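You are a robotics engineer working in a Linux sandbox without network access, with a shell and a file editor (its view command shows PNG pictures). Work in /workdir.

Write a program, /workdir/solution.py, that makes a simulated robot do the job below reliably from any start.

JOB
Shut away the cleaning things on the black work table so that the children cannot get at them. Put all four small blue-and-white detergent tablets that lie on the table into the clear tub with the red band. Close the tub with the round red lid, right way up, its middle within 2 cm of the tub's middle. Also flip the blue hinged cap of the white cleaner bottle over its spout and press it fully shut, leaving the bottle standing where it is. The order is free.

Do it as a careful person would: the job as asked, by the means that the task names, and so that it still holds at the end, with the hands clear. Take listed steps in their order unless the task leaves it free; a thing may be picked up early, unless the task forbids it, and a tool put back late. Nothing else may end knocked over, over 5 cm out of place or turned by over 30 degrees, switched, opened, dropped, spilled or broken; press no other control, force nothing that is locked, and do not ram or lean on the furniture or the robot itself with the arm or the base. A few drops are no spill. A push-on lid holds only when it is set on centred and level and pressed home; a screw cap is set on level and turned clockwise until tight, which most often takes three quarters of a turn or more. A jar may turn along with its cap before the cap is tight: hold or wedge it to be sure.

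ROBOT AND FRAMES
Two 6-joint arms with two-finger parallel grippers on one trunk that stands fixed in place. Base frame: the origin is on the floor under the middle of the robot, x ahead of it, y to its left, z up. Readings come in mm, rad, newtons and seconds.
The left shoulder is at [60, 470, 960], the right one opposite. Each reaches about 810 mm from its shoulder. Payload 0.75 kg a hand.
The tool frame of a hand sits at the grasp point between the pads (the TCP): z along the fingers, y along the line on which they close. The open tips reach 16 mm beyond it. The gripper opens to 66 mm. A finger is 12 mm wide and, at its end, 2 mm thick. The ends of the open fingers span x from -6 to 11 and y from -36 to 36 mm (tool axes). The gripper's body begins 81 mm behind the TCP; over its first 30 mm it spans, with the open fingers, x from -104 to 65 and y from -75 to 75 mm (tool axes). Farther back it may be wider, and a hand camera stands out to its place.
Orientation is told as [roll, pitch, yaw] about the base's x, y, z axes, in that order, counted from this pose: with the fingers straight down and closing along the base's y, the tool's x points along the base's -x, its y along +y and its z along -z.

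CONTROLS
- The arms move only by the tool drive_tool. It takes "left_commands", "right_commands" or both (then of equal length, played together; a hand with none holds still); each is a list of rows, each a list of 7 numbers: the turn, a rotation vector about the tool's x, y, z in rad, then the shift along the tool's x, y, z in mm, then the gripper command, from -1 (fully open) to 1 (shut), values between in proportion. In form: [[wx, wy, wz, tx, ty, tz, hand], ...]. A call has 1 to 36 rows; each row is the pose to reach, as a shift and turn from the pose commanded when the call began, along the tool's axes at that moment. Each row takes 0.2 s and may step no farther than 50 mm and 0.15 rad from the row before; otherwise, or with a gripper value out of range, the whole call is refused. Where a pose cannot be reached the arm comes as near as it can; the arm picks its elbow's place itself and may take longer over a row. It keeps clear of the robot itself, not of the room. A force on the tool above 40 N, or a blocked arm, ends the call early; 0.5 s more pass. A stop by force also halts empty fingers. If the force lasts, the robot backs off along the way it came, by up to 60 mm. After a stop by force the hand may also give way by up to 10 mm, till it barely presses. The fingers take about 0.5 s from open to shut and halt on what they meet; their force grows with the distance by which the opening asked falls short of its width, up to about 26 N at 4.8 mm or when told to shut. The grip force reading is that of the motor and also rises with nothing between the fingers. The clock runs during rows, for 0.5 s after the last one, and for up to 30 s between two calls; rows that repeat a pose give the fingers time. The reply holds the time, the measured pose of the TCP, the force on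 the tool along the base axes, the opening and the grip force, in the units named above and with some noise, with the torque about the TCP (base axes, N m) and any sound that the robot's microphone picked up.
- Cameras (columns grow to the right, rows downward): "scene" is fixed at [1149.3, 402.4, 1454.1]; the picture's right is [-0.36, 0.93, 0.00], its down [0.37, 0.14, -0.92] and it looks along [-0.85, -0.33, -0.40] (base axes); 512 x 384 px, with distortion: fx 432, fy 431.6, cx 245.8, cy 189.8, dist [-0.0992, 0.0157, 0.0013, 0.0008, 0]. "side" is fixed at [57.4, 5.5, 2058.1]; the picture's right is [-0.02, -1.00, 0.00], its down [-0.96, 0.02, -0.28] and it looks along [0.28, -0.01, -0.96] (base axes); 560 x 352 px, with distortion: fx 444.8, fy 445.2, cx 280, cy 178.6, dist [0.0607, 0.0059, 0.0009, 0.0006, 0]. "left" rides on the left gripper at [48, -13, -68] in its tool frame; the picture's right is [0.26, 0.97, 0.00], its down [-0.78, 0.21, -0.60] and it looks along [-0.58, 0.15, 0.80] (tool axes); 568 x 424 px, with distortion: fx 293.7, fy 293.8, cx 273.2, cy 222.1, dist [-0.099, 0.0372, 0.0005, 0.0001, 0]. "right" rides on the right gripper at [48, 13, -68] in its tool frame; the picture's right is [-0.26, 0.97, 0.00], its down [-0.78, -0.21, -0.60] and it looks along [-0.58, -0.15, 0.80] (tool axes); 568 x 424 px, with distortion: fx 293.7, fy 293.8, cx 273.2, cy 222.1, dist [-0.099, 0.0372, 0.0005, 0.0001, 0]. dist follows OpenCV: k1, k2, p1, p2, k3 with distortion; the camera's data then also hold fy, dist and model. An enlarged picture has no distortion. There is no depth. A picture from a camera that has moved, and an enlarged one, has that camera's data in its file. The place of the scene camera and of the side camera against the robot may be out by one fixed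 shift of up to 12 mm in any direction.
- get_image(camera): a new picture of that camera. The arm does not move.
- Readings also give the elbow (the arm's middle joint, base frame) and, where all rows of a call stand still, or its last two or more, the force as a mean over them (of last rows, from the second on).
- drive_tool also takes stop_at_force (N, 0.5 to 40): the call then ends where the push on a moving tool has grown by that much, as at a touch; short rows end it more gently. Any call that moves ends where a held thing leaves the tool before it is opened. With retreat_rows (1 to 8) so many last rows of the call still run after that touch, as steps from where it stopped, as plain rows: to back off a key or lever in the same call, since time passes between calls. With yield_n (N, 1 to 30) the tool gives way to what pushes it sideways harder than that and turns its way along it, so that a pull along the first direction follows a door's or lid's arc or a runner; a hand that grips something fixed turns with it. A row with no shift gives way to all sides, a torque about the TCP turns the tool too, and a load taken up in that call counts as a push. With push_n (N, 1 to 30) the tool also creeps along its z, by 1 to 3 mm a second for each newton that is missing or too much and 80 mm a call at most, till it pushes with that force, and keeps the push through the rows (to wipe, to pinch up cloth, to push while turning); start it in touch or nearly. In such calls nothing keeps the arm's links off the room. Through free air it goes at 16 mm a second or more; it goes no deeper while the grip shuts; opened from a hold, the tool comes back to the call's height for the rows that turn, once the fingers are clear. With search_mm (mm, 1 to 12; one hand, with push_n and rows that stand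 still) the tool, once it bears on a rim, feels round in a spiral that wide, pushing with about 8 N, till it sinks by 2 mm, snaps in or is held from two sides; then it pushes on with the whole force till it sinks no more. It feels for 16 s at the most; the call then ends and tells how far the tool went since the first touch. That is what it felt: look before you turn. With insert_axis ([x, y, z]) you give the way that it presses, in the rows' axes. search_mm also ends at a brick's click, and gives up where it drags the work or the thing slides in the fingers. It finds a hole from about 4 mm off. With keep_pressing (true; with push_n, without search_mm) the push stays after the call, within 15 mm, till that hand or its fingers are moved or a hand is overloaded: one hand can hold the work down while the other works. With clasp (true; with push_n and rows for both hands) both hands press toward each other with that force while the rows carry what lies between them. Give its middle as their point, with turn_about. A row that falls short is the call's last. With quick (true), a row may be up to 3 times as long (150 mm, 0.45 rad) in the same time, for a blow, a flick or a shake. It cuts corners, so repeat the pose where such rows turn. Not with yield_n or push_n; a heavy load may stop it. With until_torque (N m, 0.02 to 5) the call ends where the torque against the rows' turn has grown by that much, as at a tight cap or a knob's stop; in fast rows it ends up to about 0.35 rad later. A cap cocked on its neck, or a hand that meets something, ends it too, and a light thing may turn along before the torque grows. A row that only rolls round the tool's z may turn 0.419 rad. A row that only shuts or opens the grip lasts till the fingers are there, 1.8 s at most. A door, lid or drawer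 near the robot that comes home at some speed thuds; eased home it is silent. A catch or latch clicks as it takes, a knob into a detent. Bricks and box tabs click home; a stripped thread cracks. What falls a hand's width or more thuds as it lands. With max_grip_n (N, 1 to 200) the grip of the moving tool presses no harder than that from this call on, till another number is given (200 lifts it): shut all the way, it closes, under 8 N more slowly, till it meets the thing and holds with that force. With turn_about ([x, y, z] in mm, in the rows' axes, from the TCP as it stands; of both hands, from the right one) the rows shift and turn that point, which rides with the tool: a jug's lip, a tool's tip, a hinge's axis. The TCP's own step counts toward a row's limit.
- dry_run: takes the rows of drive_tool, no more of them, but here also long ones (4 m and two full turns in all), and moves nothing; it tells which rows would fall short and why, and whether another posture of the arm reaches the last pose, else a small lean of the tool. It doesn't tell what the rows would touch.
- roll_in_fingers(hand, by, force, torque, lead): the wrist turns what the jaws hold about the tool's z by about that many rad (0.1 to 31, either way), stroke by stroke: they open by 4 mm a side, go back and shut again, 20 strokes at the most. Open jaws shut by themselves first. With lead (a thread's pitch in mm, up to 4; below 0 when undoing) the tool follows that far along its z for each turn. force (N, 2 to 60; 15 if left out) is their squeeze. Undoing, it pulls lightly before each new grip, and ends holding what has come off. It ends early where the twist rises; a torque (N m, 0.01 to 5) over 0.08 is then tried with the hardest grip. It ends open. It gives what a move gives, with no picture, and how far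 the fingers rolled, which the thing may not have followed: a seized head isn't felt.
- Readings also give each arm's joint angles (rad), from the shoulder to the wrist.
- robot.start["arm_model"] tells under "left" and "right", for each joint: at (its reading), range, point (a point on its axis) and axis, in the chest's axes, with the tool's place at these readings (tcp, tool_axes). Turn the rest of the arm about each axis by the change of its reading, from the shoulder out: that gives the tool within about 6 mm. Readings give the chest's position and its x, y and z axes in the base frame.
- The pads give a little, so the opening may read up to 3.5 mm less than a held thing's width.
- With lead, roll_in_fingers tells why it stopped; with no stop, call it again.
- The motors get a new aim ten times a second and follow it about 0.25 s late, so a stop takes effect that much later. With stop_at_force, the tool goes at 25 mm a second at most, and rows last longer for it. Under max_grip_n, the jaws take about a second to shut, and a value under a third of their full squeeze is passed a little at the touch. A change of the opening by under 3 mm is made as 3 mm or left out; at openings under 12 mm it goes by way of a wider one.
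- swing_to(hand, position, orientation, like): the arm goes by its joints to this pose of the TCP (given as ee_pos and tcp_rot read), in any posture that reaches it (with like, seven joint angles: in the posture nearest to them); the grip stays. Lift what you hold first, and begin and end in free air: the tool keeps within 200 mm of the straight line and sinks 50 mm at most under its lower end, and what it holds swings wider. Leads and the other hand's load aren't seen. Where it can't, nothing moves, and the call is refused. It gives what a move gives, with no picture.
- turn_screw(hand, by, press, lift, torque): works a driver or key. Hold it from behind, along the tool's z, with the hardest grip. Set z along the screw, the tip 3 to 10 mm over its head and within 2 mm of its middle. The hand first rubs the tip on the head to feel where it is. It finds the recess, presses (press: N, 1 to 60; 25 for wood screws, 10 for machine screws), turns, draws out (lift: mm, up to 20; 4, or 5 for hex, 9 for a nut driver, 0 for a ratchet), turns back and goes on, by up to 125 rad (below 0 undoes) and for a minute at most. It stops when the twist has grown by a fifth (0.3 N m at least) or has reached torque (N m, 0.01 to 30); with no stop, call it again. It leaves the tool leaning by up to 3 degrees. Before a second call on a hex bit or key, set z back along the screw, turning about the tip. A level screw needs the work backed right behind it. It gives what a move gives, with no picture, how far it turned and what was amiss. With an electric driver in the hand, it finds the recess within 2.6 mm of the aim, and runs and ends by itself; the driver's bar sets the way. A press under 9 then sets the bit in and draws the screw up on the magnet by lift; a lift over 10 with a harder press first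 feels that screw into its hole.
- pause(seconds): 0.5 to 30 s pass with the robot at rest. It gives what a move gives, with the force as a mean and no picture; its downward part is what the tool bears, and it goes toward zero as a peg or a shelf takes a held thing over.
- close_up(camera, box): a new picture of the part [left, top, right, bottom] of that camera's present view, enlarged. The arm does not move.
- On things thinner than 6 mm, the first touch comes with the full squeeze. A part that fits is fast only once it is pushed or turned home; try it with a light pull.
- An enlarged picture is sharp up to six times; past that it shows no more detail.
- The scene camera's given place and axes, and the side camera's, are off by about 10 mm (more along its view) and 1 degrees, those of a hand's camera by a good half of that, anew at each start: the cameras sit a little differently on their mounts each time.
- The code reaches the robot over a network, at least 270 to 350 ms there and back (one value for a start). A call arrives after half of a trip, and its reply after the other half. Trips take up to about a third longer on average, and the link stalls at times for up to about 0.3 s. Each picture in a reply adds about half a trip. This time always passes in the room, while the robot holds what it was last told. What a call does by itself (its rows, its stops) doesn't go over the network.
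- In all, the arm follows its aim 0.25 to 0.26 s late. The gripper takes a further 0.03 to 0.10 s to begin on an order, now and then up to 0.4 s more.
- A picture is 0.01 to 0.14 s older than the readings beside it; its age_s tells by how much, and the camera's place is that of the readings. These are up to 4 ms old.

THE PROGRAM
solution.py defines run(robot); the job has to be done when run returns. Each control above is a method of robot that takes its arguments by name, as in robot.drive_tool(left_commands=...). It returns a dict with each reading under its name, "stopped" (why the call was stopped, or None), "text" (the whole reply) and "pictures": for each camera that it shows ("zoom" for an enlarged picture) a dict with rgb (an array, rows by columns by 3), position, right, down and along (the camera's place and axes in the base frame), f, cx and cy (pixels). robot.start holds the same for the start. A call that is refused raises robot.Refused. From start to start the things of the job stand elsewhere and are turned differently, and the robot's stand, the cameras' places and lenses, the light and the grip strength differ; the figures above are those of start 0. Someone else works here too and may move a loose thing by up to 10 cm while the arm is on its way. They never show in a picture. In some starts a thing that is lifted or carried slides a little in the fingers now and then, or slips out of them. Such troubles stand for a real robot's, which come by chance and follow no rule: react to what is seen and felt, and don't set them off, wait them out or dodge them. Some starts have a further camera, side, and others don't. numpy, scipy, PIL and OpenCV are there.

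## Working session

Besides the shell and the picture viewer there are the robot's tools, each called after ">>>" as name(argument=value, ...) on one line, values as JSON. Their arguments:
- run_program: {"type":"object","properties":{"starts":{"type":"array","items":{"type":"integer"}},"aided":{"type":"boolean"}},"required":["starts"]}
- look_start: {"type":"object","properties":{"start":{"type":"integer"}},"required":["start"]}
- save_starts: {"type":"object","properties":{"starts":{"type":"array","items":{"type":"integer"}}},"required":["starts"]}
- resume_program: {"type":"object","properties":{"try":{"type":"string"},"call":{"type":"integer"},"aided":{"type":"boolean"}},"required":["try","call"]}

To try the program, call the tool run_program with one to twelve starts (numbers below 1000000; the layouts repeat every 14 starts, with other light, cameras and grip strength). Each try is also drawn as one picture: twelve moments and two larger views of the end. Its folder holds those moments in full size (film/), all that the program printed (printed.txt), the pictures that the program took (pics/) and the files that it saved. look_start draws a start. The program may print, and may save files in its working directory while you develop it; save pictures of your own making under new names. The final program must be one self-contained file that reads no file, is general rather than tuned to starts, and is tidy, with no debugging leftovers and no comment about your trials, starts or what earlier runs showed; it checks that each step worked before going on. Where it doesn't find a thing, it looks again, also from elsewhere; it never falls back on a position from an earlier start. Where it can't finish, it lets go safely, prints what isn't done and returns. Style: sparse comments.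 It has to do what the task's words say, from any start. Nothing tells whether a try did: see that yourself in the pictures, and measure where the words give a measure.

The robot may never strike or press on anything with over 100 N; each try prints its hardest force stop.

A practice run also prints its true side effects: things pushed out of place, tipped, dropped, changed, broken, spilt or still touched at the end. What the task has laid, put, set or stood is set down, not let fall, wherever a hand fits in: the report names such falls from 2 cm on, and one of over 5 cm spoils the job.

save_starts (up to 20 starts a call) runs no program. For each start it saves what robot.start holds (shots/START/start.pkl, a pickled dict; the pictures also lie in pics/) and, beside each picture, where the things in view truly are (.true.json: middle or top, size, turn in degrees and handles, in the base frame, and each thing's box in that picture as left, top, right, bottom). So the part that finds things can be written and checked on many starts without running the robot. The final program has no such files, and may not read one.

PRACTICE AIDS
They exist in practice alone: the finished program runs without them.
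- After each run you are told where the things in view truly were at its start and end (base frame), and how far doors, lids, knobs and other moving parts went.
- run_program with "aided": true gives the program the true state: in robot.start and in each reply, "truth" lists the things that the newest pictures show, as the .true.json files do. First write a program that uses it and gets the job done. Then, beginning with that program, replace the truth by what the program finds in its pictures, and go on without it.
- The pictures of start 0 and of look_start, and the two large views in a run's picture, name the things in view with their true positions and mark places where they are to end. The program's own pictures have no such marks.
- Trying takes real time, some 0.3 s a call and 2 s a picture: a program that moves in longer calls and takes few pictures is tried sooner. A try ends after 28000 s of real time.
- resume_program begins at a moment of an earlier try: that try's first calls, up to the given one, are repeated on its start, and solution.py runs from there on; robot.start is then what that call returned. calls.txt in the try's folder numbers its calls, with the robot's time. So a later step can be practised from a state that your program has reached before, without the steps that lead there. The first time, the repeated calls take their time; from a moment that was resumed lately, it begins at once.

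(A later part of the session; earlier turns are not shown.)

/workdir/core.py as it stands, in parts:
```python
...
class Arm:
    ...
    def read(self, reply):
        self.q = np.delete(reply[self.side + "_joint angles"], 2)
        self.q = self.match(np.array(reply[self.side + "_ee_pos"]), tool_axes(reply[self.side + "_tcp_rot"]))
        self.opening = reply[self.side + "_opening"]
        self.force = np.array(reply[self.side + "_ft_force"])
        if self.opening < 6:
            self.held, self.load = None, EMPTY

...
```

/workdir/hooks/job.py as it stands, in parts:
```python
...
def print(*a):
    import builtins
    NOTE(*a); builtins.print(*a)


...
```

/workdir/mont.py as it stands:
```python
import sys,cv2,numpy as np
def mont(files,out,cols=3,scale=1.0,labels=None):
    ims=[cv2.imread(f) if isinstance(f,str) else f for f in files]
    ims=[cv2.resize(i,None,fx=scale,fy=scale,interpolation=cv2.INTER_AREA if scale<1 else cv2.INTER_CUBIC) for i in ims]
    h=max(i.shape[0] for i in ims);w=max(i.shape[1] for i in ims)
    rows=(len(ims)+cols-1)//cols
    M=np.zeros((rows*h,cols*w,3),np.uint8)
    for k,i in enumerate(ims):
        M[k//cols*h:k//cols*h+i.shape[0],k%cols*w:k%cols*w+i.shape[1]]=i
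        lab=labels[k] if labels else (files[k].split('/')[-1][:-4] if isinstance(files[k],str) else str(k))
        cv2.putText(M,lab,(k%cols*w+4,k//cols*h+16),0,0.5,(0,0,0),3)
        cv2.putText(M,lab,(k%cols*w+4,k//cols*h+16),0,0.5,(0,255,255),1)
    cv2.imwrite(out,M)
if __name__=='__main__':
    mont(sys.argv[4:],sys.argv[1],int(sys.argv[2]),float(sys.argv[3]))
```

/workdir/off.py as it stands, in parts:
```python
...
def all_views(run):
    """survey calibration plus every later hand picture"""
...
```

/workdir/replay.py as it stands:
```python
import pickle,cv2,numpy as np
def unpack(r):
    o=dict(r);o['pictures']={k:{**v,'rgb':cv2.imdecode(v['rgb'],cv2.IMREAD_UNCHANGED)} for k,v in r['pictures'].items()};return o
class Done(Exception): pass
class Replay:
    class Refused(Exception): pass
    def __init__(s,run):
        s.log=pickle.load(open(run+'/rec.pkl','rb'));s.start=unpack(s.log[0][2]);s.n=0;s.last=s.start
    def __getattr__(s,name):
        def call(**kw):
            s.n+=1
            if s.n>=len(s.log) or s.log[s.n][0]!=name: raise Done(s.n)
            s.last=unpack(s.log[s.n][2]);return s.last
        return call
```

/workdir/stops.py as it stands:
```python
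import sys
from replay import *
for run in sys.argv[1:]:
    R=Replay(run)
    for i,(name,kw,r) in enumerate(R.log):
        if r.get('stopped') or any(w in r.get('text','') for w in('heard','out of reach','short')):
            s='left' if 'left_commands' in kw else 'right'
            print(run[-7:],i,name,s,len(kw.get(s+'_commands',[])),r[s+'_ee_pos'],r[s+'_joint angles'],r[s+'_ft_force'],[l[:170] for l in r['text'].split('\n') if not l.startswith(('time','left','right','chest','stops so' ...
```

>>> run_program(starts=[36,37,38,39,40,41], aided=true)

```text
start 36: the program ran to its end; ended at 546 s after 232 calls; force stops 0; side effects: none; picture: runs/022_start36/film.png
truly, at the start (base frame, mm): detergent tablet middle [351.0, 64.0, 936.0], turned -102.0 degrees; detergent tub middle [475.0, 83.0, 966.0], turned 1.0 degrees; detergent tablet middle [322.0, 143.0, 936.0], turned -98.0 degrees; detergent tablet middle [572.0, 266.0, 936.0], turned -7.0 degrees; detergent tablet middle [342.0, -75.0, 936.0], turned -110.0 degrees; red tub lid middle [375.0, 317.0, 937.0], turned -114.0 degrees; cream cleaner flip lid middle [530.0, -70.0, 1142.0], turned to 150.0 degrees (shut 0.0, open 150.0); brass pestle middle [575.0, 635.0, 998.0], turned -90.0 degrees; sour cherry middle [593.0, 401.0, 942.0], turned -90.0 degrees; sour cherry middle [593.0, 378.0, 942.0], turned -90.0 degrees; saucer middle [605.0, 390.0, 937.0], turned -90.0 degrees; side plate middle [620.0, -455.0, 937.0], turned -90.0 degrees; sour cherry middle [616.0, 401.0, 942.0], turned -90.0 degrees; sour cherry middle [616.0, 378.0, 942.0], turned -90.0 degrees; brass mortar middle [640.0, 540.0, 964.0], turned -90.0 degrees; pomegranate half middle [650.0, -294.0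, 947.0], turned -90.0 degrees
truly, at the end (base frame, mm): detergent tablet middle [470.0, 65.0, 956.0], turned 108.0 degrees; detergent tub middle [475.0, 83.0, 966.0], turned 1.0 degrees; detergent tablet middle [473.0, 67.0, 940.0], turned 28.0 degrees; detergent tablet middle [499.0, 101.0, 940.0], turned -132.0 degrees; detergent tablet middle [499.0, 102.0, 956.0], turned 18.0 degrees; red tub lid middle [473.0, 79.0, 1012.0], turned -114.0 degrees; cream cleaner flip lid middle [490.0, -70.0, 1138.0], turned to -0.0 degrees (shut 0.0, open 150.0); brass pestle middle [575.0, 635.0, 998.0], turned -90.0 degrees; sour cherry middle [593.0, 401.0, 942.0], turned -90.0 degrees; sour cherry middle [593.0, 378.0, 942.0], turned -90.0 degrees; saucer middle [605.0, 390.0, 937.0], turned -90.0 degrees; sour cherry middle [616.0, 401.0, 942.0], turned -90.0 degrees; side plate middle [620.0, -455.0, 937.0], turned -90.0 degrees; sour cherry middle [616.0, 378.0, 942.0], turned -90.0 degrees; brass mortar middle [640.0, 540.0, 964.0], turned -90.0 degrees; pomegranate half middle [650.0, -294.0, 947.0], turned -90.0 degrees
truly, parts that move: cream cleaner flip lid turns from 0 (shut) to 150 (open) degrees: 150 at the start, -0 to 150 on the way, -0 at the end; cherry stoner plunger slides from 0 (shut) to 22 (open) mm: -0 at the start, -0 to -0 on the way, -0 at the end; press lever turns from 0 (shut) to 62 (open) degrees: 0 at the start, 0 to 0 on the way, 0 at the end
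Setback: the lid is not on the middle of the tub.
Done.

start 37: the program ran to its end; ended at 434 s after 184 calls; force stops 3, the hardest at 40 N; side effects: none; picture: runs/022_start37/film.png
truly, at the start (base frame, mm): detergent tablet middle [332.0, 15.0, 936.0], turned -20.0 degrees; detergent tub middle [558.0, 65.0, 966.0], turned 176.0 degrees; detergent tablet middle [372.0, 147.0, 936.0], turned 97.0 degrees; detergent tablet middle [607.0, 295.0, 936.0], turned 56.0 degrees; detergent tablet middle [332.0, -34.0, 936.0], turned 74.0 degrees; red tub lid middle [415.0, 310.0, 937.0], turned 152.0 degrees; cream cleaner flip lid middle [530.0, -70.0, 1142.0], turned to 150.0 degrees (shut 0.0, open 150.0); brass pestle middle [575.0, 635.0, 998.0], turned -90.0 degrees; sour cherry middle [593.0, 401.0, 942.0], turned -90.0 degrees; sour cherry middle [593.0, 378.0, 942.0], turned -90.0 degrees; saucer middle [605.0, 390.0, 937.0], turned -90.0 degrees; side plate middle [620.0, -455.0, 937.0], turned -90.0 degrees; sour cherry middle [616.0, 401.0, 942.0], turned -90.0 degrees; sour cherry middle [616.0, 378.0, 942.0], turned -90.0 degrees; brass mortar middle [640.0, 540.0, 964.0], turned -90.0 degrees; pomegranate half middle [650.0, -294.0, 947.0], turned -90.0 degrees
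truly, at the end (base frame, mm): detergent tablet middle [537.0, 36.0, 940.0], turned -13.0 degrees; detergent tub middle [555.0, 66.0, 966.0], turned 176.0 degrees; detergent tablet middle [573.0, 59.0, 940.0], turned -20.0 degrees; detergent tablet middle [545.0, 27.0, 956.0], turned -24.0 degrees; detergent tablet middle [567.0, 59.0, 956.0], turned 114.0 degrees; red tub lid middle [553.0, 61.0, 1012.0], turned 152.0 degrees; cream cleaner flip lid middle [490.0, -70.0, 1138.0], turned to 0.0 degrees (shut 0.0, open 150.0); brass pestle middle [575.0, 635.0, 998.0], turned -90.0 degrees; sour cherry middle [593.0, 401.0, 942.0], turned -90.0 degrees; sour cherry middle [593.0, 378.0, 942.0], turned -90.0 degrees; saucer middle [605.0, 390.0, 937.0], turned -90.0 degrees; sour cherry middle [616.0, 401.0, 942.0], turned -90.0 degrees; side plate middle [620.0, -455.0, 937.0], turned -90.0 degrees; sour cherry middle [616.0, 378.0, 942.0], turned -90.0 degrees; brass mortar middle [640.0, 540.0, 964.0], turned -90.0 degrees; pomegranate half middle [650.0, -294.0, 947.0], turned -90.0 degrees
truly, parts that move: cream cleaner flip lid turns from 0 (shut) to 150 (open) degrees: 150 at the start, 0 to 150 on the way, 0 at the end; cherry stoner plunger slides from 0 (shut) to 22 (open) mm: -0 at the start, -0 to -0 on the way, -0 at the end; press lever turns from 0 (shut) to 62 (open) degrees: 0 at the start, 0 to 0 on the way, 0 at the end
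Done.

start 38: the program ran to its end; ended at 610 s after 246 calls; force stops 5, the hardest at 40 N; side effects: none; picture: runs/022_start38/film.png
truly, at the start (base frame, mm): detergent tablet middle [314.0, 113.0, 936.0], turned 82.0 degrees; detergent tub middle [512.0, 83.0, 966.0], turned 6.0 degrees; detergent tablet middle [399.0, 138.0, 936.0], turned 4.0 degrees; detergent tablet middle [604.0, 219.0, 936.0], turned 176.0 degrees; detergent tablet middle [315.0, 63.0, 936.0], turned -87.0 degrees; red tub lid middle [361.0, 280.0, 937.0], turned -5.0 degrees; cream cleaner flip lid middle [530.0, -70.0, 1142.0], turned to 150.0 degrees (shut 0.0, open 150.0); brass pestle middle [575.0, 635.0, 998.0], turned -90.0 degrees; sour cherry middle [593.0, 401.0, 942.0], turned -90.0 degrees; sour cherry middle [593.0, 378.0, 942.0], turned -90.0 degrees; saucer middle [605.0, 390.0, 937.0], turned -90.0 degrees; side plate middle [620.0, -455.0, 937.0], turned -90.0 degrees; sour cherry middle [616.0, 401.0, 942.0], turned -90.0 degrees; sour cherry middle [616.0, 378.0, 942.0], turned -90.0 degrees; brass mortar middle [640.0, 540.0, 964.0], turned -90.0 degrees; pomegranate half middle [650.0, -294.0, 947.0], turned -90.0 degrees
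truly, at the end (base frame, mm): detergent tablet middle [541.0, 96.0, 940.0], turned -149.0 degrees; detergent tub middle [512.0, 83.0, 966.0], turned 6.0 degrees; detergent tablet middle [524.0, 60.0, 956.0], turned -59.0 degrees; detergent tablet middle [542.0, 98.0, 956.0], turned -125.0 degrees; detergent tablet middle [524.0, 54.0, 940.0], turned 121.0 degrees; red tub lid middle [517.0, 80.0, 1012.0], turned -5.0 degrees; cream cleaner flip lid middle [490.0, -70.0, 1138.0], turned to 0.0 degrees (shut 0.0, open 150.0); brass pestle middle [575.0, 635.0, 998.0], turned -90.0 degrees; sour cherry middle [593.0, 401.0, 942.0], turned -90.0 degrees; sour cherry middle [593.0, 378.0, 942.0], turned -90.0 degrees; saucer middle [605.0, 390.0, 937.0], turned -90.0 degrees; sour cherry middle [616.0, 401.0, 942.0], turned -90.0 degrees; side plate middle [620.0, -455.0, 937.0], turned -90.0 degrees; sour cherry middle [616.0, 378.0, 942.0], turned -90.0 degrees; brass mortar middle [640.0, 540.0, 964.0], turned -90.0 degrees; pomegranate half middle [650.0, -294.0, 947.0], turned -90.0 degrees
truly, parts that move: cream cleaner flip lid turns from 0 (shut) to 150 (open) degrees: 150 at the start, 0 to 150 on the way, 0 at the end; cherry stoner plunger slides from 0 (shut) to 22 (open) mm: -0 at the start, -0 to -0 on the way, -0 at the end; press lever turns from 0 (shut) to 62 (open) degrees: 0 at the start, 0 to 0 on the way, 0 at the end
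Setback: the lid has no free way to the tub.
Setback: the tub or its lid is not where it was.
Done.

start 39: the program ran to its end; ended at 452 s after 189 calls; force stops 0; side effects: none; picture: runs/022_start39/film.png
truly, at the start (base frame, mm): detergent tablet middle [314.0, 205.0, 936.0], turned 62.0 degrees; detergent tub middle [442.0, 121.0, 966.0], turned -109.0 degrees; detergent tablet middle [247.0, 261.0, 936.0], turned 162.0 degrees; detergent tablet middle [559.0, 264.0, 936.0], turned -44.0 degrees; detergent tablet middle [302.0, -125.0, 936.0], turned 117.0 degrees; red tub lid middle [309.0, 414.0, 937.0], turned -56.0 degrees; cream cleaner flip lid middle [480.0, -20.0, 1142.0], turned to 150.0 degrees (shut 0.0, open 150.0); sour cherry middle [543.0, 451.0, 942.0], turned -90.0 degrees; sour cherry middle [543.0, 428.0, 942.0], turned -90.0 degrees; saucer middle [555.0, 440.0, 937.0], turned -90.0 degrees; sour cherry middle [566.0, 451.0, 942.0], turned -90.0 degrees; sour cherry middle [566.0, 428.0, 942.0], turned -90.0 degrees; brass pestle middle [525.0, 685.0, 998.0], turned -90.0 degrees; side plate middle [570.0, -405.0, 937.0], turned -90.0 degrees; brass mortar middle [590.0, 590.0, 964.0], turned -90.0 degrees; cherry stoner plunger middle [680.0, 430.0, 1071.0], slid to -0.0 (shut 0.0, open 22.0)
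truly, at the end (base frame, mm): detergent tablet middle [436.0, 137.0, 940.0], turned -72.0 degrees; detergent tub middle [443.0, 123.0, 966.0], turned -109.0 degrees; detergent tablet middle [455.0, 100.0, 940.0], turned -61.0 degrees; detergent tablet middle [466.0, 153.0, 951.0], turned -141.0 degrees; detergent tablet middle [456.0, 104.0, 956.0], turned 158.0 degrees; red tub lid middle [443.0, 122.0, 1012.0], turned -49.0 degrees; cream cleaner flip lid middle [440.0, -20.0, 1138.0], turned to 0.0 degrees (shut 0.0, open 150.0); sour cherry middle [543.0, 451.0, 942.0], turned -90.0 degrees; sour cherry middle [543.0, 428.0, 942.0], turned -90.0 degrees; saucer middle [555.0, 440.0, 937.0], turned -90.0 degrees; sour cherry middle [566.0, 451.0, 942.0], turned -90.0 degrees; sour cherry middle [566.0, 428.0, 942.0], turned -90.0 degrees; brass pestle middle [525.0, 685.0, 998.0], turned -90.0 degrees; side plate middle [570.0, -405.0, 937.0], turned -90.0 degrees; brass mortar middle [590.0, 590.0, 964.0], turned -90.0 degrees; cherry stoner plunger middle [680.0, 430.0, 1071.0], slid to -0.0 (shut 0.0, open 22.0)
truly, parts that move: cream cleaner flip lid turns from 0 (shut) to 150 (open) degrees: 150 at the start, 0 to 150 on the way, 0 at the end; cherry stoner plunger slides from 0 (shut) to 22 (open) mm: -0 at the start, -0 to -0 on the way, -0 at the end; press lever turns from 0 (shut) to 62 (open) degrees: 0 at the start, 0 to 0 on the way, 0 at the end
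Done.

start 40: the program ran to its end; ended at 467 s after 195 calls; force stops 1, the hardest at 40 N; side effects: none; picture: runs/022_start40/film.png
truly, at the start (base frame, mm): detergent tablet middle [346.0, 118.0, 936.0], turned -16.0 degrees; detergent tub middle [597.0, 101.0, 966.0], turned 5.0 degrees; detergent tablet middle [345.0, 24.0, 936.0], turned -141.0 degrees; detergent tablet middle [620.0, 215.0, 936.0], turned -156.0 degrees; detergent tablet middle [383.0, -94.0, 936.0], turned 93.0 degrees; red tub lid middle [434.0, 346.0, 937.0], turned 81.0 degrees; cream cleaner flip lid middle [580.0, -70.0, 1142.0], turned to 150.0 degrees (shut 0.0, open 150.0); brass pestle middle [625.0, 635.0, 998.0], turned -90.0 degrees; sour cherry middle [643.0, 401.0, 942.0], turned -90.0 degrees; sour cherry middle [643.0, 378.0, 942.0], turned -90.0 degrees; saucer middle [655.0, 390.0, 937.0], turned -90.0 degrees; sour cherry middle [666.0, 401.0, 942.0], turned -90.0 degrees; side plate middle [670.0, -455.0, 937.0], turned -90.0 degrees; sour cherry middle [666.0, 378.0, 942.0], turned -90.0 degrees; brass mortar middle [690.0, 540.0, 964.0], turned -90.0 degrees
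truly, at the end (base frame, mm): detergent tablet middle [625.0, 96.0, 940.0], turned 168.0 degrees; detergent tub middle [594.0, 102.0, 966.0], turned 6.0 degrees; detergent tablet middle [628.0, 95.0, 956.0], turned -14.0 degrees; detergent tablet middle [607.0, 69.0, 956.0], turned 171.0 degrees; detergent tablet middle [603.0, 71.0, 940.0], turned 66.0 degrees; red tub lid middle [593.0, 100.0, 1011.0], turned 82.0 degrees; cream cleaner flip lid middle [540.0, -70.0, 1138.0], turned to 0.0 degrees (shut 0.0, open 150.0); brass pestle middle [625.0, 635.0, 998.0], turned -90.0 degrees; sour cherry middle [643.0, 401.0, 942.0], turned -90.0 degrees; sour cherry middle [643.0, 378.0, 942.0], turned -90.0 degrees; saucer middle [655.0, 390.0, 937.0], turned -90.0 degrees; sour cherry middle [666.0, 401.0, 942.0], turned -90.0 degrees; sour cherry middle [666.0, 378.0, 942.0], turned -90.0 degrees; side plate middle [670.0, -455.0, 937.0], turned -90.0 degrees; brass mortar middle [690.0, 540.0, 964.0], turned -90.0 degrees
truly, parts that move: cream cleaner flip lid turns from 0 (shut) to 150 (open) degrees: 150 at the start, 0 to 150 on the way, 0 at the end; cherry stoner plunger slides from 0 (shut) to 22 (open) mm: -0 at the start, -0 to -0 on the way, -0 at the end; press lever turns from 0 (shut) to 62 (open) degrees: 0 at the start, 0 to 0 on the way, 0 at the end
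Done.

start 41: the program ran to its end; ended at 737 s after 290 calls; force stops 0; side effects: tab lid is still touched; picture: runs/022_start41/film.png
truly, at the start (base frame, mm): detergent tablet middle [300.0, -83.0, 936.0], turned -135.0 degrees; detergent tub middle [520.0, 90.0, 966.0], turned -90.0 degrees; detergent tablet middle [347.0, 123.0, 936.0], turned 23.0 degrees; detergent tablet middle [569.0, 209.0, 936.0], turned 39.0 degrees; detergent tablet middle [301.0, 60.0, 936.0], turned 134.0 degrees; red tub lid middle [336.0, 352.0, 937.0], turned -8.0 degrees; cream cleaner flip lid middle [530.0, -70.0, 1142.0], turned to 150.0 degrees (shut 0.0, open 150.0); brass pestle middle [575.0, 635.0, 998.0], turned -90.0 degrees; sour cherry middle [593.0, 401.0, 942.0], turned -90.0 degrees; sour cherry middle [593.0, 378.0, 942.0], turned -90.0 degrees; saucer middle [605.0, 390.0, 937.0], turned -90.0 degrees; side plate middle [620.0, -455.0, 937.0], turned -90.0 degrees; sour cherry middle [616.0, 401.0, 942.0], turned -90.0 degrees; sour cherry middle [616.0, 378.0, 942.0], turned -90.0 degrees; brass mortar middle [640.0, 540.0, 964.0], turned -90.0 degrees; pomegranate half middle [650.0, -294.0, 947.0], turned -90.0 degrees
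truly, at the end (base frame, mm): detergent tablet middle [532.0, 63.0, 956.0], turned -149.0 degrees; detergent tub middle [520.0, 90.0, 966.0], turned -90.0 degrees; detergent tablet middle [544.0, 101.0, 940.0], turned -120.0 degrees; detergent tablet middle [549.0, 102.0, 956.0], turned 118.0 degrees; detergent tablet middle [535.0, 61.0, 940.0], turned -59.0 degrees; red tub lid middle [296.0, 463.0, 1066.0], turned -7.0 degrees; cream cleaner flip lid middle [490.0, -70.0, 1138.0], turned to 0.0 degrees (shut 0.0, open 150.0); brass pestle middle [575.0, 635.0, 998.0], turned -90.0 degrees; sour cherry middle [593.0, 401.0, 942.0], turned -90.0 degrees; sour cherry middle [593.0, 378.0, 942.0], turned -90.0 degrees; side plate middle [620.0, -455.0, 937.0], turned -90.0 degrees; saucer middle [605.0, 390.0, 937.0], turned -90.0 degrees; sour cherry middle [616.0, 401.0, 942.0], turned -90.0 degrees; sour cherry middle [616.0, 378.0, 942.0], turned -90.0 degrees; brass mortar middle [640.0, 540.0, 964.0], turned -90.0 degrees; pomegranate half middle [650.0, -294.0, 947.0], turned -90.0 degrees
truly, parts that move: cream cleaner flip lid turns from 0 (shut) to 150 (open) degrees: 150 at the start, 0 to 150 on the way, 0 at the end; cherry stoner plunger slides from 0 (shut) to 22 (open) mm: -0 at the start, -0 to -0 on the way, -0 at the end; press lever turns from 0 (shut) to 62 (open) degrees: 0 at the start, 0 to 0 on the way, 0 at the end
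Setback: the tub or its lid is not where it was.
Setback: the tub or its lid is not where it was.
Setback: the tub or its lid is not where it was.
Setback: the tub or its lid is not where it was.
Setback: the tub or its lid is not where it was.
Not done: the tub is not closed.
```

```bash
cd /workdir && for k in 36 37 38 39 40 41; do echo == $k; sed -n '/check lid/,$p' runs/022_start$k/notes.txt | head -16 | cut -c1-120; done; python3 stops.py runs/022_start3[78] runs/022_start40 | grep -v click | cut -c1-330
```

```text
== 36
 149 check lid [ 0.  -0.2 -0.2] 1.0 0.67
 154    again red [4.9 1.9 0. ] 0.99
 159 check lid [-14.8   3.5  -0.2] 0.7 0.67
 171    again red [0.7 0.2 0. ] 0.75
 171    again white [-1.5 -1.6  0. ] 0.54
 172 lay [  1.5   0.8 105.7]
 182    again red [ 0.  -2.3  0. ] 0.81
 182    again white [17.7  4.3  0. ] 0.21
 182 closed [-17.7  -6.6  75. ]
 182 Setback: the lid is not on the middle of the tub.
 228    again white [1.2 4.3 0. ] 0.26
 232    again red [-0.1  0.2  0. ] 0.78
 232    again white [0.2 0.7 0. ] 0.32
 232 closed [-1.5 -4.8 75. ]
 233 Done.
== 37
 149 check lid [-0.2  0.6 -0.3] 1.0 0.63
 154    again red [3.3 0.8 0. ] 0.94
 160 check lid [-15.1   8.2  -0.9] 0.7 0.67
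 173    again red [0.9 4.6 0. ] 0.76
 173    again white [-2.1 -1.   0. ] 0.31
 174 lay [  2.9   4.5 106.1]
 184    again red [ 1.1 -5.6  0. ] 0.66
 184    again white [1.  1.8 0. ] 0.31
 184 closed [ 0.2 -7.4 75. ]
 185 Done.
== 38
 147 check lid [-0.6  0.8 -0.3] 0.88 0.72
 152    again red [4.6 1.  0. ] 0.99
 158 check lid [ 5.  -0.8  0.8] 0.96 0.77
 171    again red [2.5 2.3 0. ] 0.74
 171    again white [-62.5 -78.    0. ] 0.25
 172 Setback: the lid has no free way to the tub.
 203    again red [0.7 0.7 0. ] 0.71
 203    again white None 0.2
 203 Setback: the tub or its lid is not where it was.
 235    again red [-0.6  1.1  0. ] 0.79
 235    again white [ 5.2 -0.3  0. ] 0.21
 236 lay [ -5.9   0.1 104.2]
 246    again red [ 0.7 -3.2  0. ] 0.7
 246    again white [-5.8  0.5  0. ] 0.33
 246 closed [ 6.5 -3.7 75. ]
 247 Done.
== 39
 147 check lid [ 0.2  1.8 -0.3] 0.98 0.72
 152    again red [ 57.9 -39.2   0. ] 0.87
 154 check lid [ 0.8 -1.3  0.3] 0.83 0.7
 159    again red [4.2 3.1 0. ] 0.86
 164 check lid [-17.2   6.5  -0.9] 0.75 0.6
 178    again red [-3.1 -2.   0. ] 0.69
 178    again white [-1.7 -1.5  0. ] 0.49
 179 lay [ -1.6  -1.2 105.7]
 189    again red [1.1 1.3 0. ] 0.79
 189    again white [-0.3  2.5  0. ] 0.31
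 189 closed [ 1.4 -1.3 75. ]
 190 Done.
== 40
 157 check lid [-0.1  0.6 -0.2] 1.0 0.68
 162    again red [2.1 4.2 0. ] 0.95
 168 check lid [-13.1   6.2  -1.1] 0.71 0.57
 184    again red [0.1 2.7 0. ] 0.85
 184    again white [-1.  -0.9  0. ] 0.53
 185 lay [  1.    2.3 103.5]
 195    again red [ 0.7 -1.2  0. ] 0.65
 195    again white [-0.3  2.1  0. ] 0.31
 195 closed [ 1.  -3.3 75. ]
 196 Done.
== 41
 139 check lid [-1.1  0.6  0.4] 1.0 0.68
 144    again red [4.5 2.9 0. ] 0.98
 149 check lid [-16.6   6.6   0.1] 0.69 0.6
 161    again red [ 0.9 -1.3  0. ] 0.71
 161    again white None 0.2
 161 Setback: the tub or its lid is not where it was.
 194    again red [-2. -2.  0.] 0.79
 194    again white None 0.2
 194 Setback: the tub or its lid is not where it was.
 225    again red [ 0.7 -0.9  0. ] 0.87
 225    again white None 0.2
 225 Setback: the tub or its lid is not where it was.
 255    again red [ 3.5 -1.4  0. ] 0.88
 255    again white None 0.2
 255 Setback: the tub or its lid is not where it was.
 289    again red [1.9 0.  0. ] 0.81
start37 94 drive_tool left 16 [563.6, 63.5, 961.1] [0.726, 0.904, 0.0, 0.518, -0.161, 1.319, -2.754] [-26.8, 23.6, -8.3] ['stopped in row 4 (left hand): the force on the tool passed its limit at 40 N (the readings are from after the stop); the commanded pose is now the measured one']
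start37 112 drive_tool left 13 [560.3, 68.4, 980.5] [0.674, 0.822, 0.0, 0.611, 0.009, 1.274, 2.601] [0.9, -0.8, 3.7] ['stopped in row 4 (left hand): the force on the tool passed its limit at 40 N (the readings are from after the stop); the commanded pose is now the measured one']
start37 128 drive_tool left 13 [535.0, 47.2, 991.9] [0.616, 0.845, 0.0, 0.559, 0.372, 1.358, 0.258] [-5.9, 4.8, 0.9] ['stopped in row 4 (left hand): the force on the tool passed its limit at 40 N (the readings are from after the stop); the commanded pose is now the measured one']
start38 101 drive_tool left 10 [510.8, 95.7, 1018.7] [0.771, 0.745, 0.0, 0.597, -0.232, 1.567, -1.855] [-11.7, 12.9, -10.7] ['stopped in row 5 (left hand): the force on the tool passed its limit at 40 N (the readings are from after the stop); the commanded pose is now the measured one']
start38 102 drive_tool left 10 [513.6, 94.1, 1023.6] [0.77, 0.737, 0.0, 0.599, -0.23, 1.546, -1.855] [1.8, -0.9, -0.1] ['stopped in row 4 (left hand): the force on the tool passed its limit at 40 N (the readings are from after the stop); the commanded pose is now the measured one']
start38 125 drive_tool left 21 [511.9, 95.2, 1053.6] [0.648, 0.7, 0.0, 0.564, 0.131, 1.56, 2.683] [-14.2, 11.0, -9.5] ['stopped in row 3 (left hand): the force on the tool passed its limit at 40 N (the readings are from after the stop); the commanded pose is now the measured one']
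start38 135 drive_tool left 14 [569.4, 219.5, 1057.3] [0.475, 0.661, 0.0, 0.604, -0.054, 1.621, 0.309] [-28.0, 14.2, -14.1] ['stopped in row 3 (left hand): the force on the tool passed its limit at 40 N (the readings are from after the stop); the commanded pose is now the measured one']
start38 136 drive_tool left 28 [559.1, 201.2, 1056.2] [0.531, 0.641, 0.0, 0.648, -0.106, 1.593, 0.579] [-20.5, 11.0, -9.7] ['stopped in row 5 (left hand): the force on the tool passed its limit at 40 N (the readings are from after the stop); the commanded pose is now the measured one']
start40 114 drive_tool left 14 [613.9, 104.6, 977.1] [0.656, 0.866, 0.0, 0.585, -0.264, 1.178, -2.765] [-23.8, 18.4, -5.9] ['stopped in row 4 (left hand): the force on the tool passed its limit at 40 N (the readings are from after the stop); the commanded pose is now the measured one']
```

```bash
cd /workdir && cat > t.py <<'EOF'
from off import *
from mont import mont
ims=[];labs=[]
for k in (36,38,41):
    run='runs/022_start%d'%k
    arms,views,z,pts,truth=all_views(run)
    L=open(run+'/notes.txt').read().split('\n')
    ns=[int(l[:4]) for l in L if 'again red' in l][1:3]
    for n in ns:
      for v in [v for v in views if v.n<n][-2:]:
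        ims.append(v.rgb[...,::-1].copy());labs.append('%d %d'%(k,n))
      print(k,n,[(t['centre'],t.get('tilt')) for t in v.truth if t['name'] in('red tub lid','detergent tub')])
mont(ims[:12],'v/a.png',4,0.65,labs)
EOF
python3 t.py
```

```text
cal time 5.5
36 171 [([475.0, 83.0, 966.0], 0), ([476.0, 80.0, 1048.0], 5)]
36 182 [([475.0, 83.0, 966.0], 0), ([473.0, 79.0, 1012.0], 3)]
cal time 4.8
38 171 [([512.0, 83.0, 966.0], 0), ([514.0, 83.0, 1049.0], 6)]
38 203 [([512.0, 83.0, 966.0], 0), ([510.0, 81.0, 1045.0], 7)]
cal time 4.8
41 161 [([520.0, 90.0, 966.0], 0), ([521.0, 89.0, 1049.0], 5)]
41 194 [([520.0, 90.0, 966.0], 0), ([520.0, 88.0, 1045.0], 6)]
```

View /workdir/v/a.png

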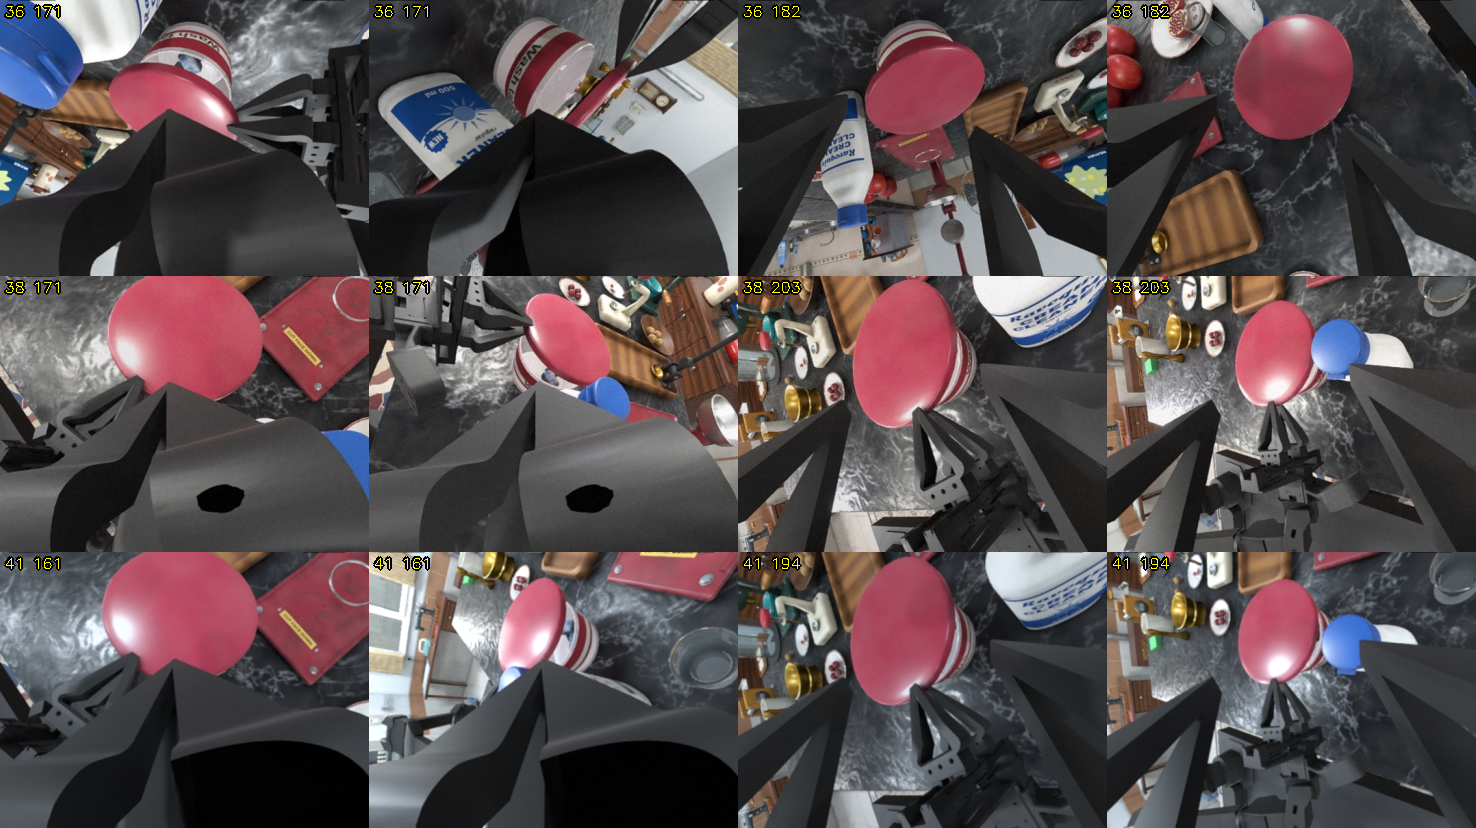

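```bash
cd /workdir && cat > audit.py <<'EOF'
"""moves of the job's things over a recorded aided try"""
import sys
from replay import *
for run in sys.argv[1].split(','):
    R=Replay(run);last={}
    for i,(name,kw,r) in enumerate(R.log):
        for t in r.get('truth',[]):
            if t['name'] in sys.argv[2:]:
                c=np.array(t['centre'])
                if t['name'] not in last or np.linalg.norm(c-last[t['name']])>4:
                    print(run[-7:],i,name,round(r['time'],1),t['name'],c,t.get('yaw'),t.get('tilt'),'L',np.round(r['left_ee_pos']),'R',np.round(r['right_ee_pos']));last[t['name']]=c
EOF
python3 audit.py runs/022_start39 'red tub lid' | head; python3 - <<'EOF'
from replay import *
R=Replay('runs/022_start39')
for i in range(145,153):
    n,kw,r=R.log[i];print(i,n,r['time'],r['left_ee_pos'],r['left_ft_force'],r['stopped'],[t['centre'] for t in r.get('truth',[]) if t['name']=='red tub lid'],[l[:100] for l in r['text'].split('\n') if not l.startswith(('time','left','right','chest'))])
EOF
```

```text
start39 0 start 0.0 red tub lid [309. 414. 937.] -56.0 0 L [ 300.  470. 1158.] R [ 300. -470. 1158.]
start39 147 drive_tool 352.4 red tub lid [339. 358. 937.] -55.0 0 L [370. 490. 994.] R [ 294. -468. 1163.]
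start39 149 drive_tool 359.9 red tub lid [320. 313. 937.] -48.0 0 L [ 315.  424. 1021.] R [ 294. -468. 1163.]
start39 156 drive_tool 374.8 red tub lid [265. 302. 937.] -50.0 0 L [ 348.  326. 1020.] R [ 294. -468. 1163.]
start39 168 drive_tool 400.6 red tub lid [265. 300. 950.] -50.0 5 L [194. 290. 968.] R [ 294. -468. 1163.]
start39 169 drive_tool 402.2 red tub lid [295. 303. 962.] -50.0 5 L [224. 292. 980.] R [ 294. -468. 1163.]
start39 170 drive_tool 405.2 red tub lid [ 295.  301. 1045.] -50.0 5 L [ 222.  293. 1059.] R [ 294. -468. 1163.]
start39 171 drive_tool 409.4 red tub lid [ 417.  148. 1052.] -50.0 5 L [ 346.  141. 1063.] R [ 294. -468. 1163.]
start39 172 drive_tool 410.9 red tub lid [ 442.  122. 1051.] -49.0 5 L [ 370.  115. 1060.] R [ 294. -468. 1163.]
start39 176 drive_tool 422.7 red tub lid [ 444.  120. 1047.] -50.0 6 L [ 372.  114. 1057.] R [ 365.   26. 1138.]
145 drive_tool 350.2 [373.0, 483.9, 1022.8] [11.8, 0.2, 2.4] None [[309.0, 414.0, 937.0]] []Traceback (most recent call last):
  File "<stdin>", line 4, in <module>
KeyError: 'time'
```

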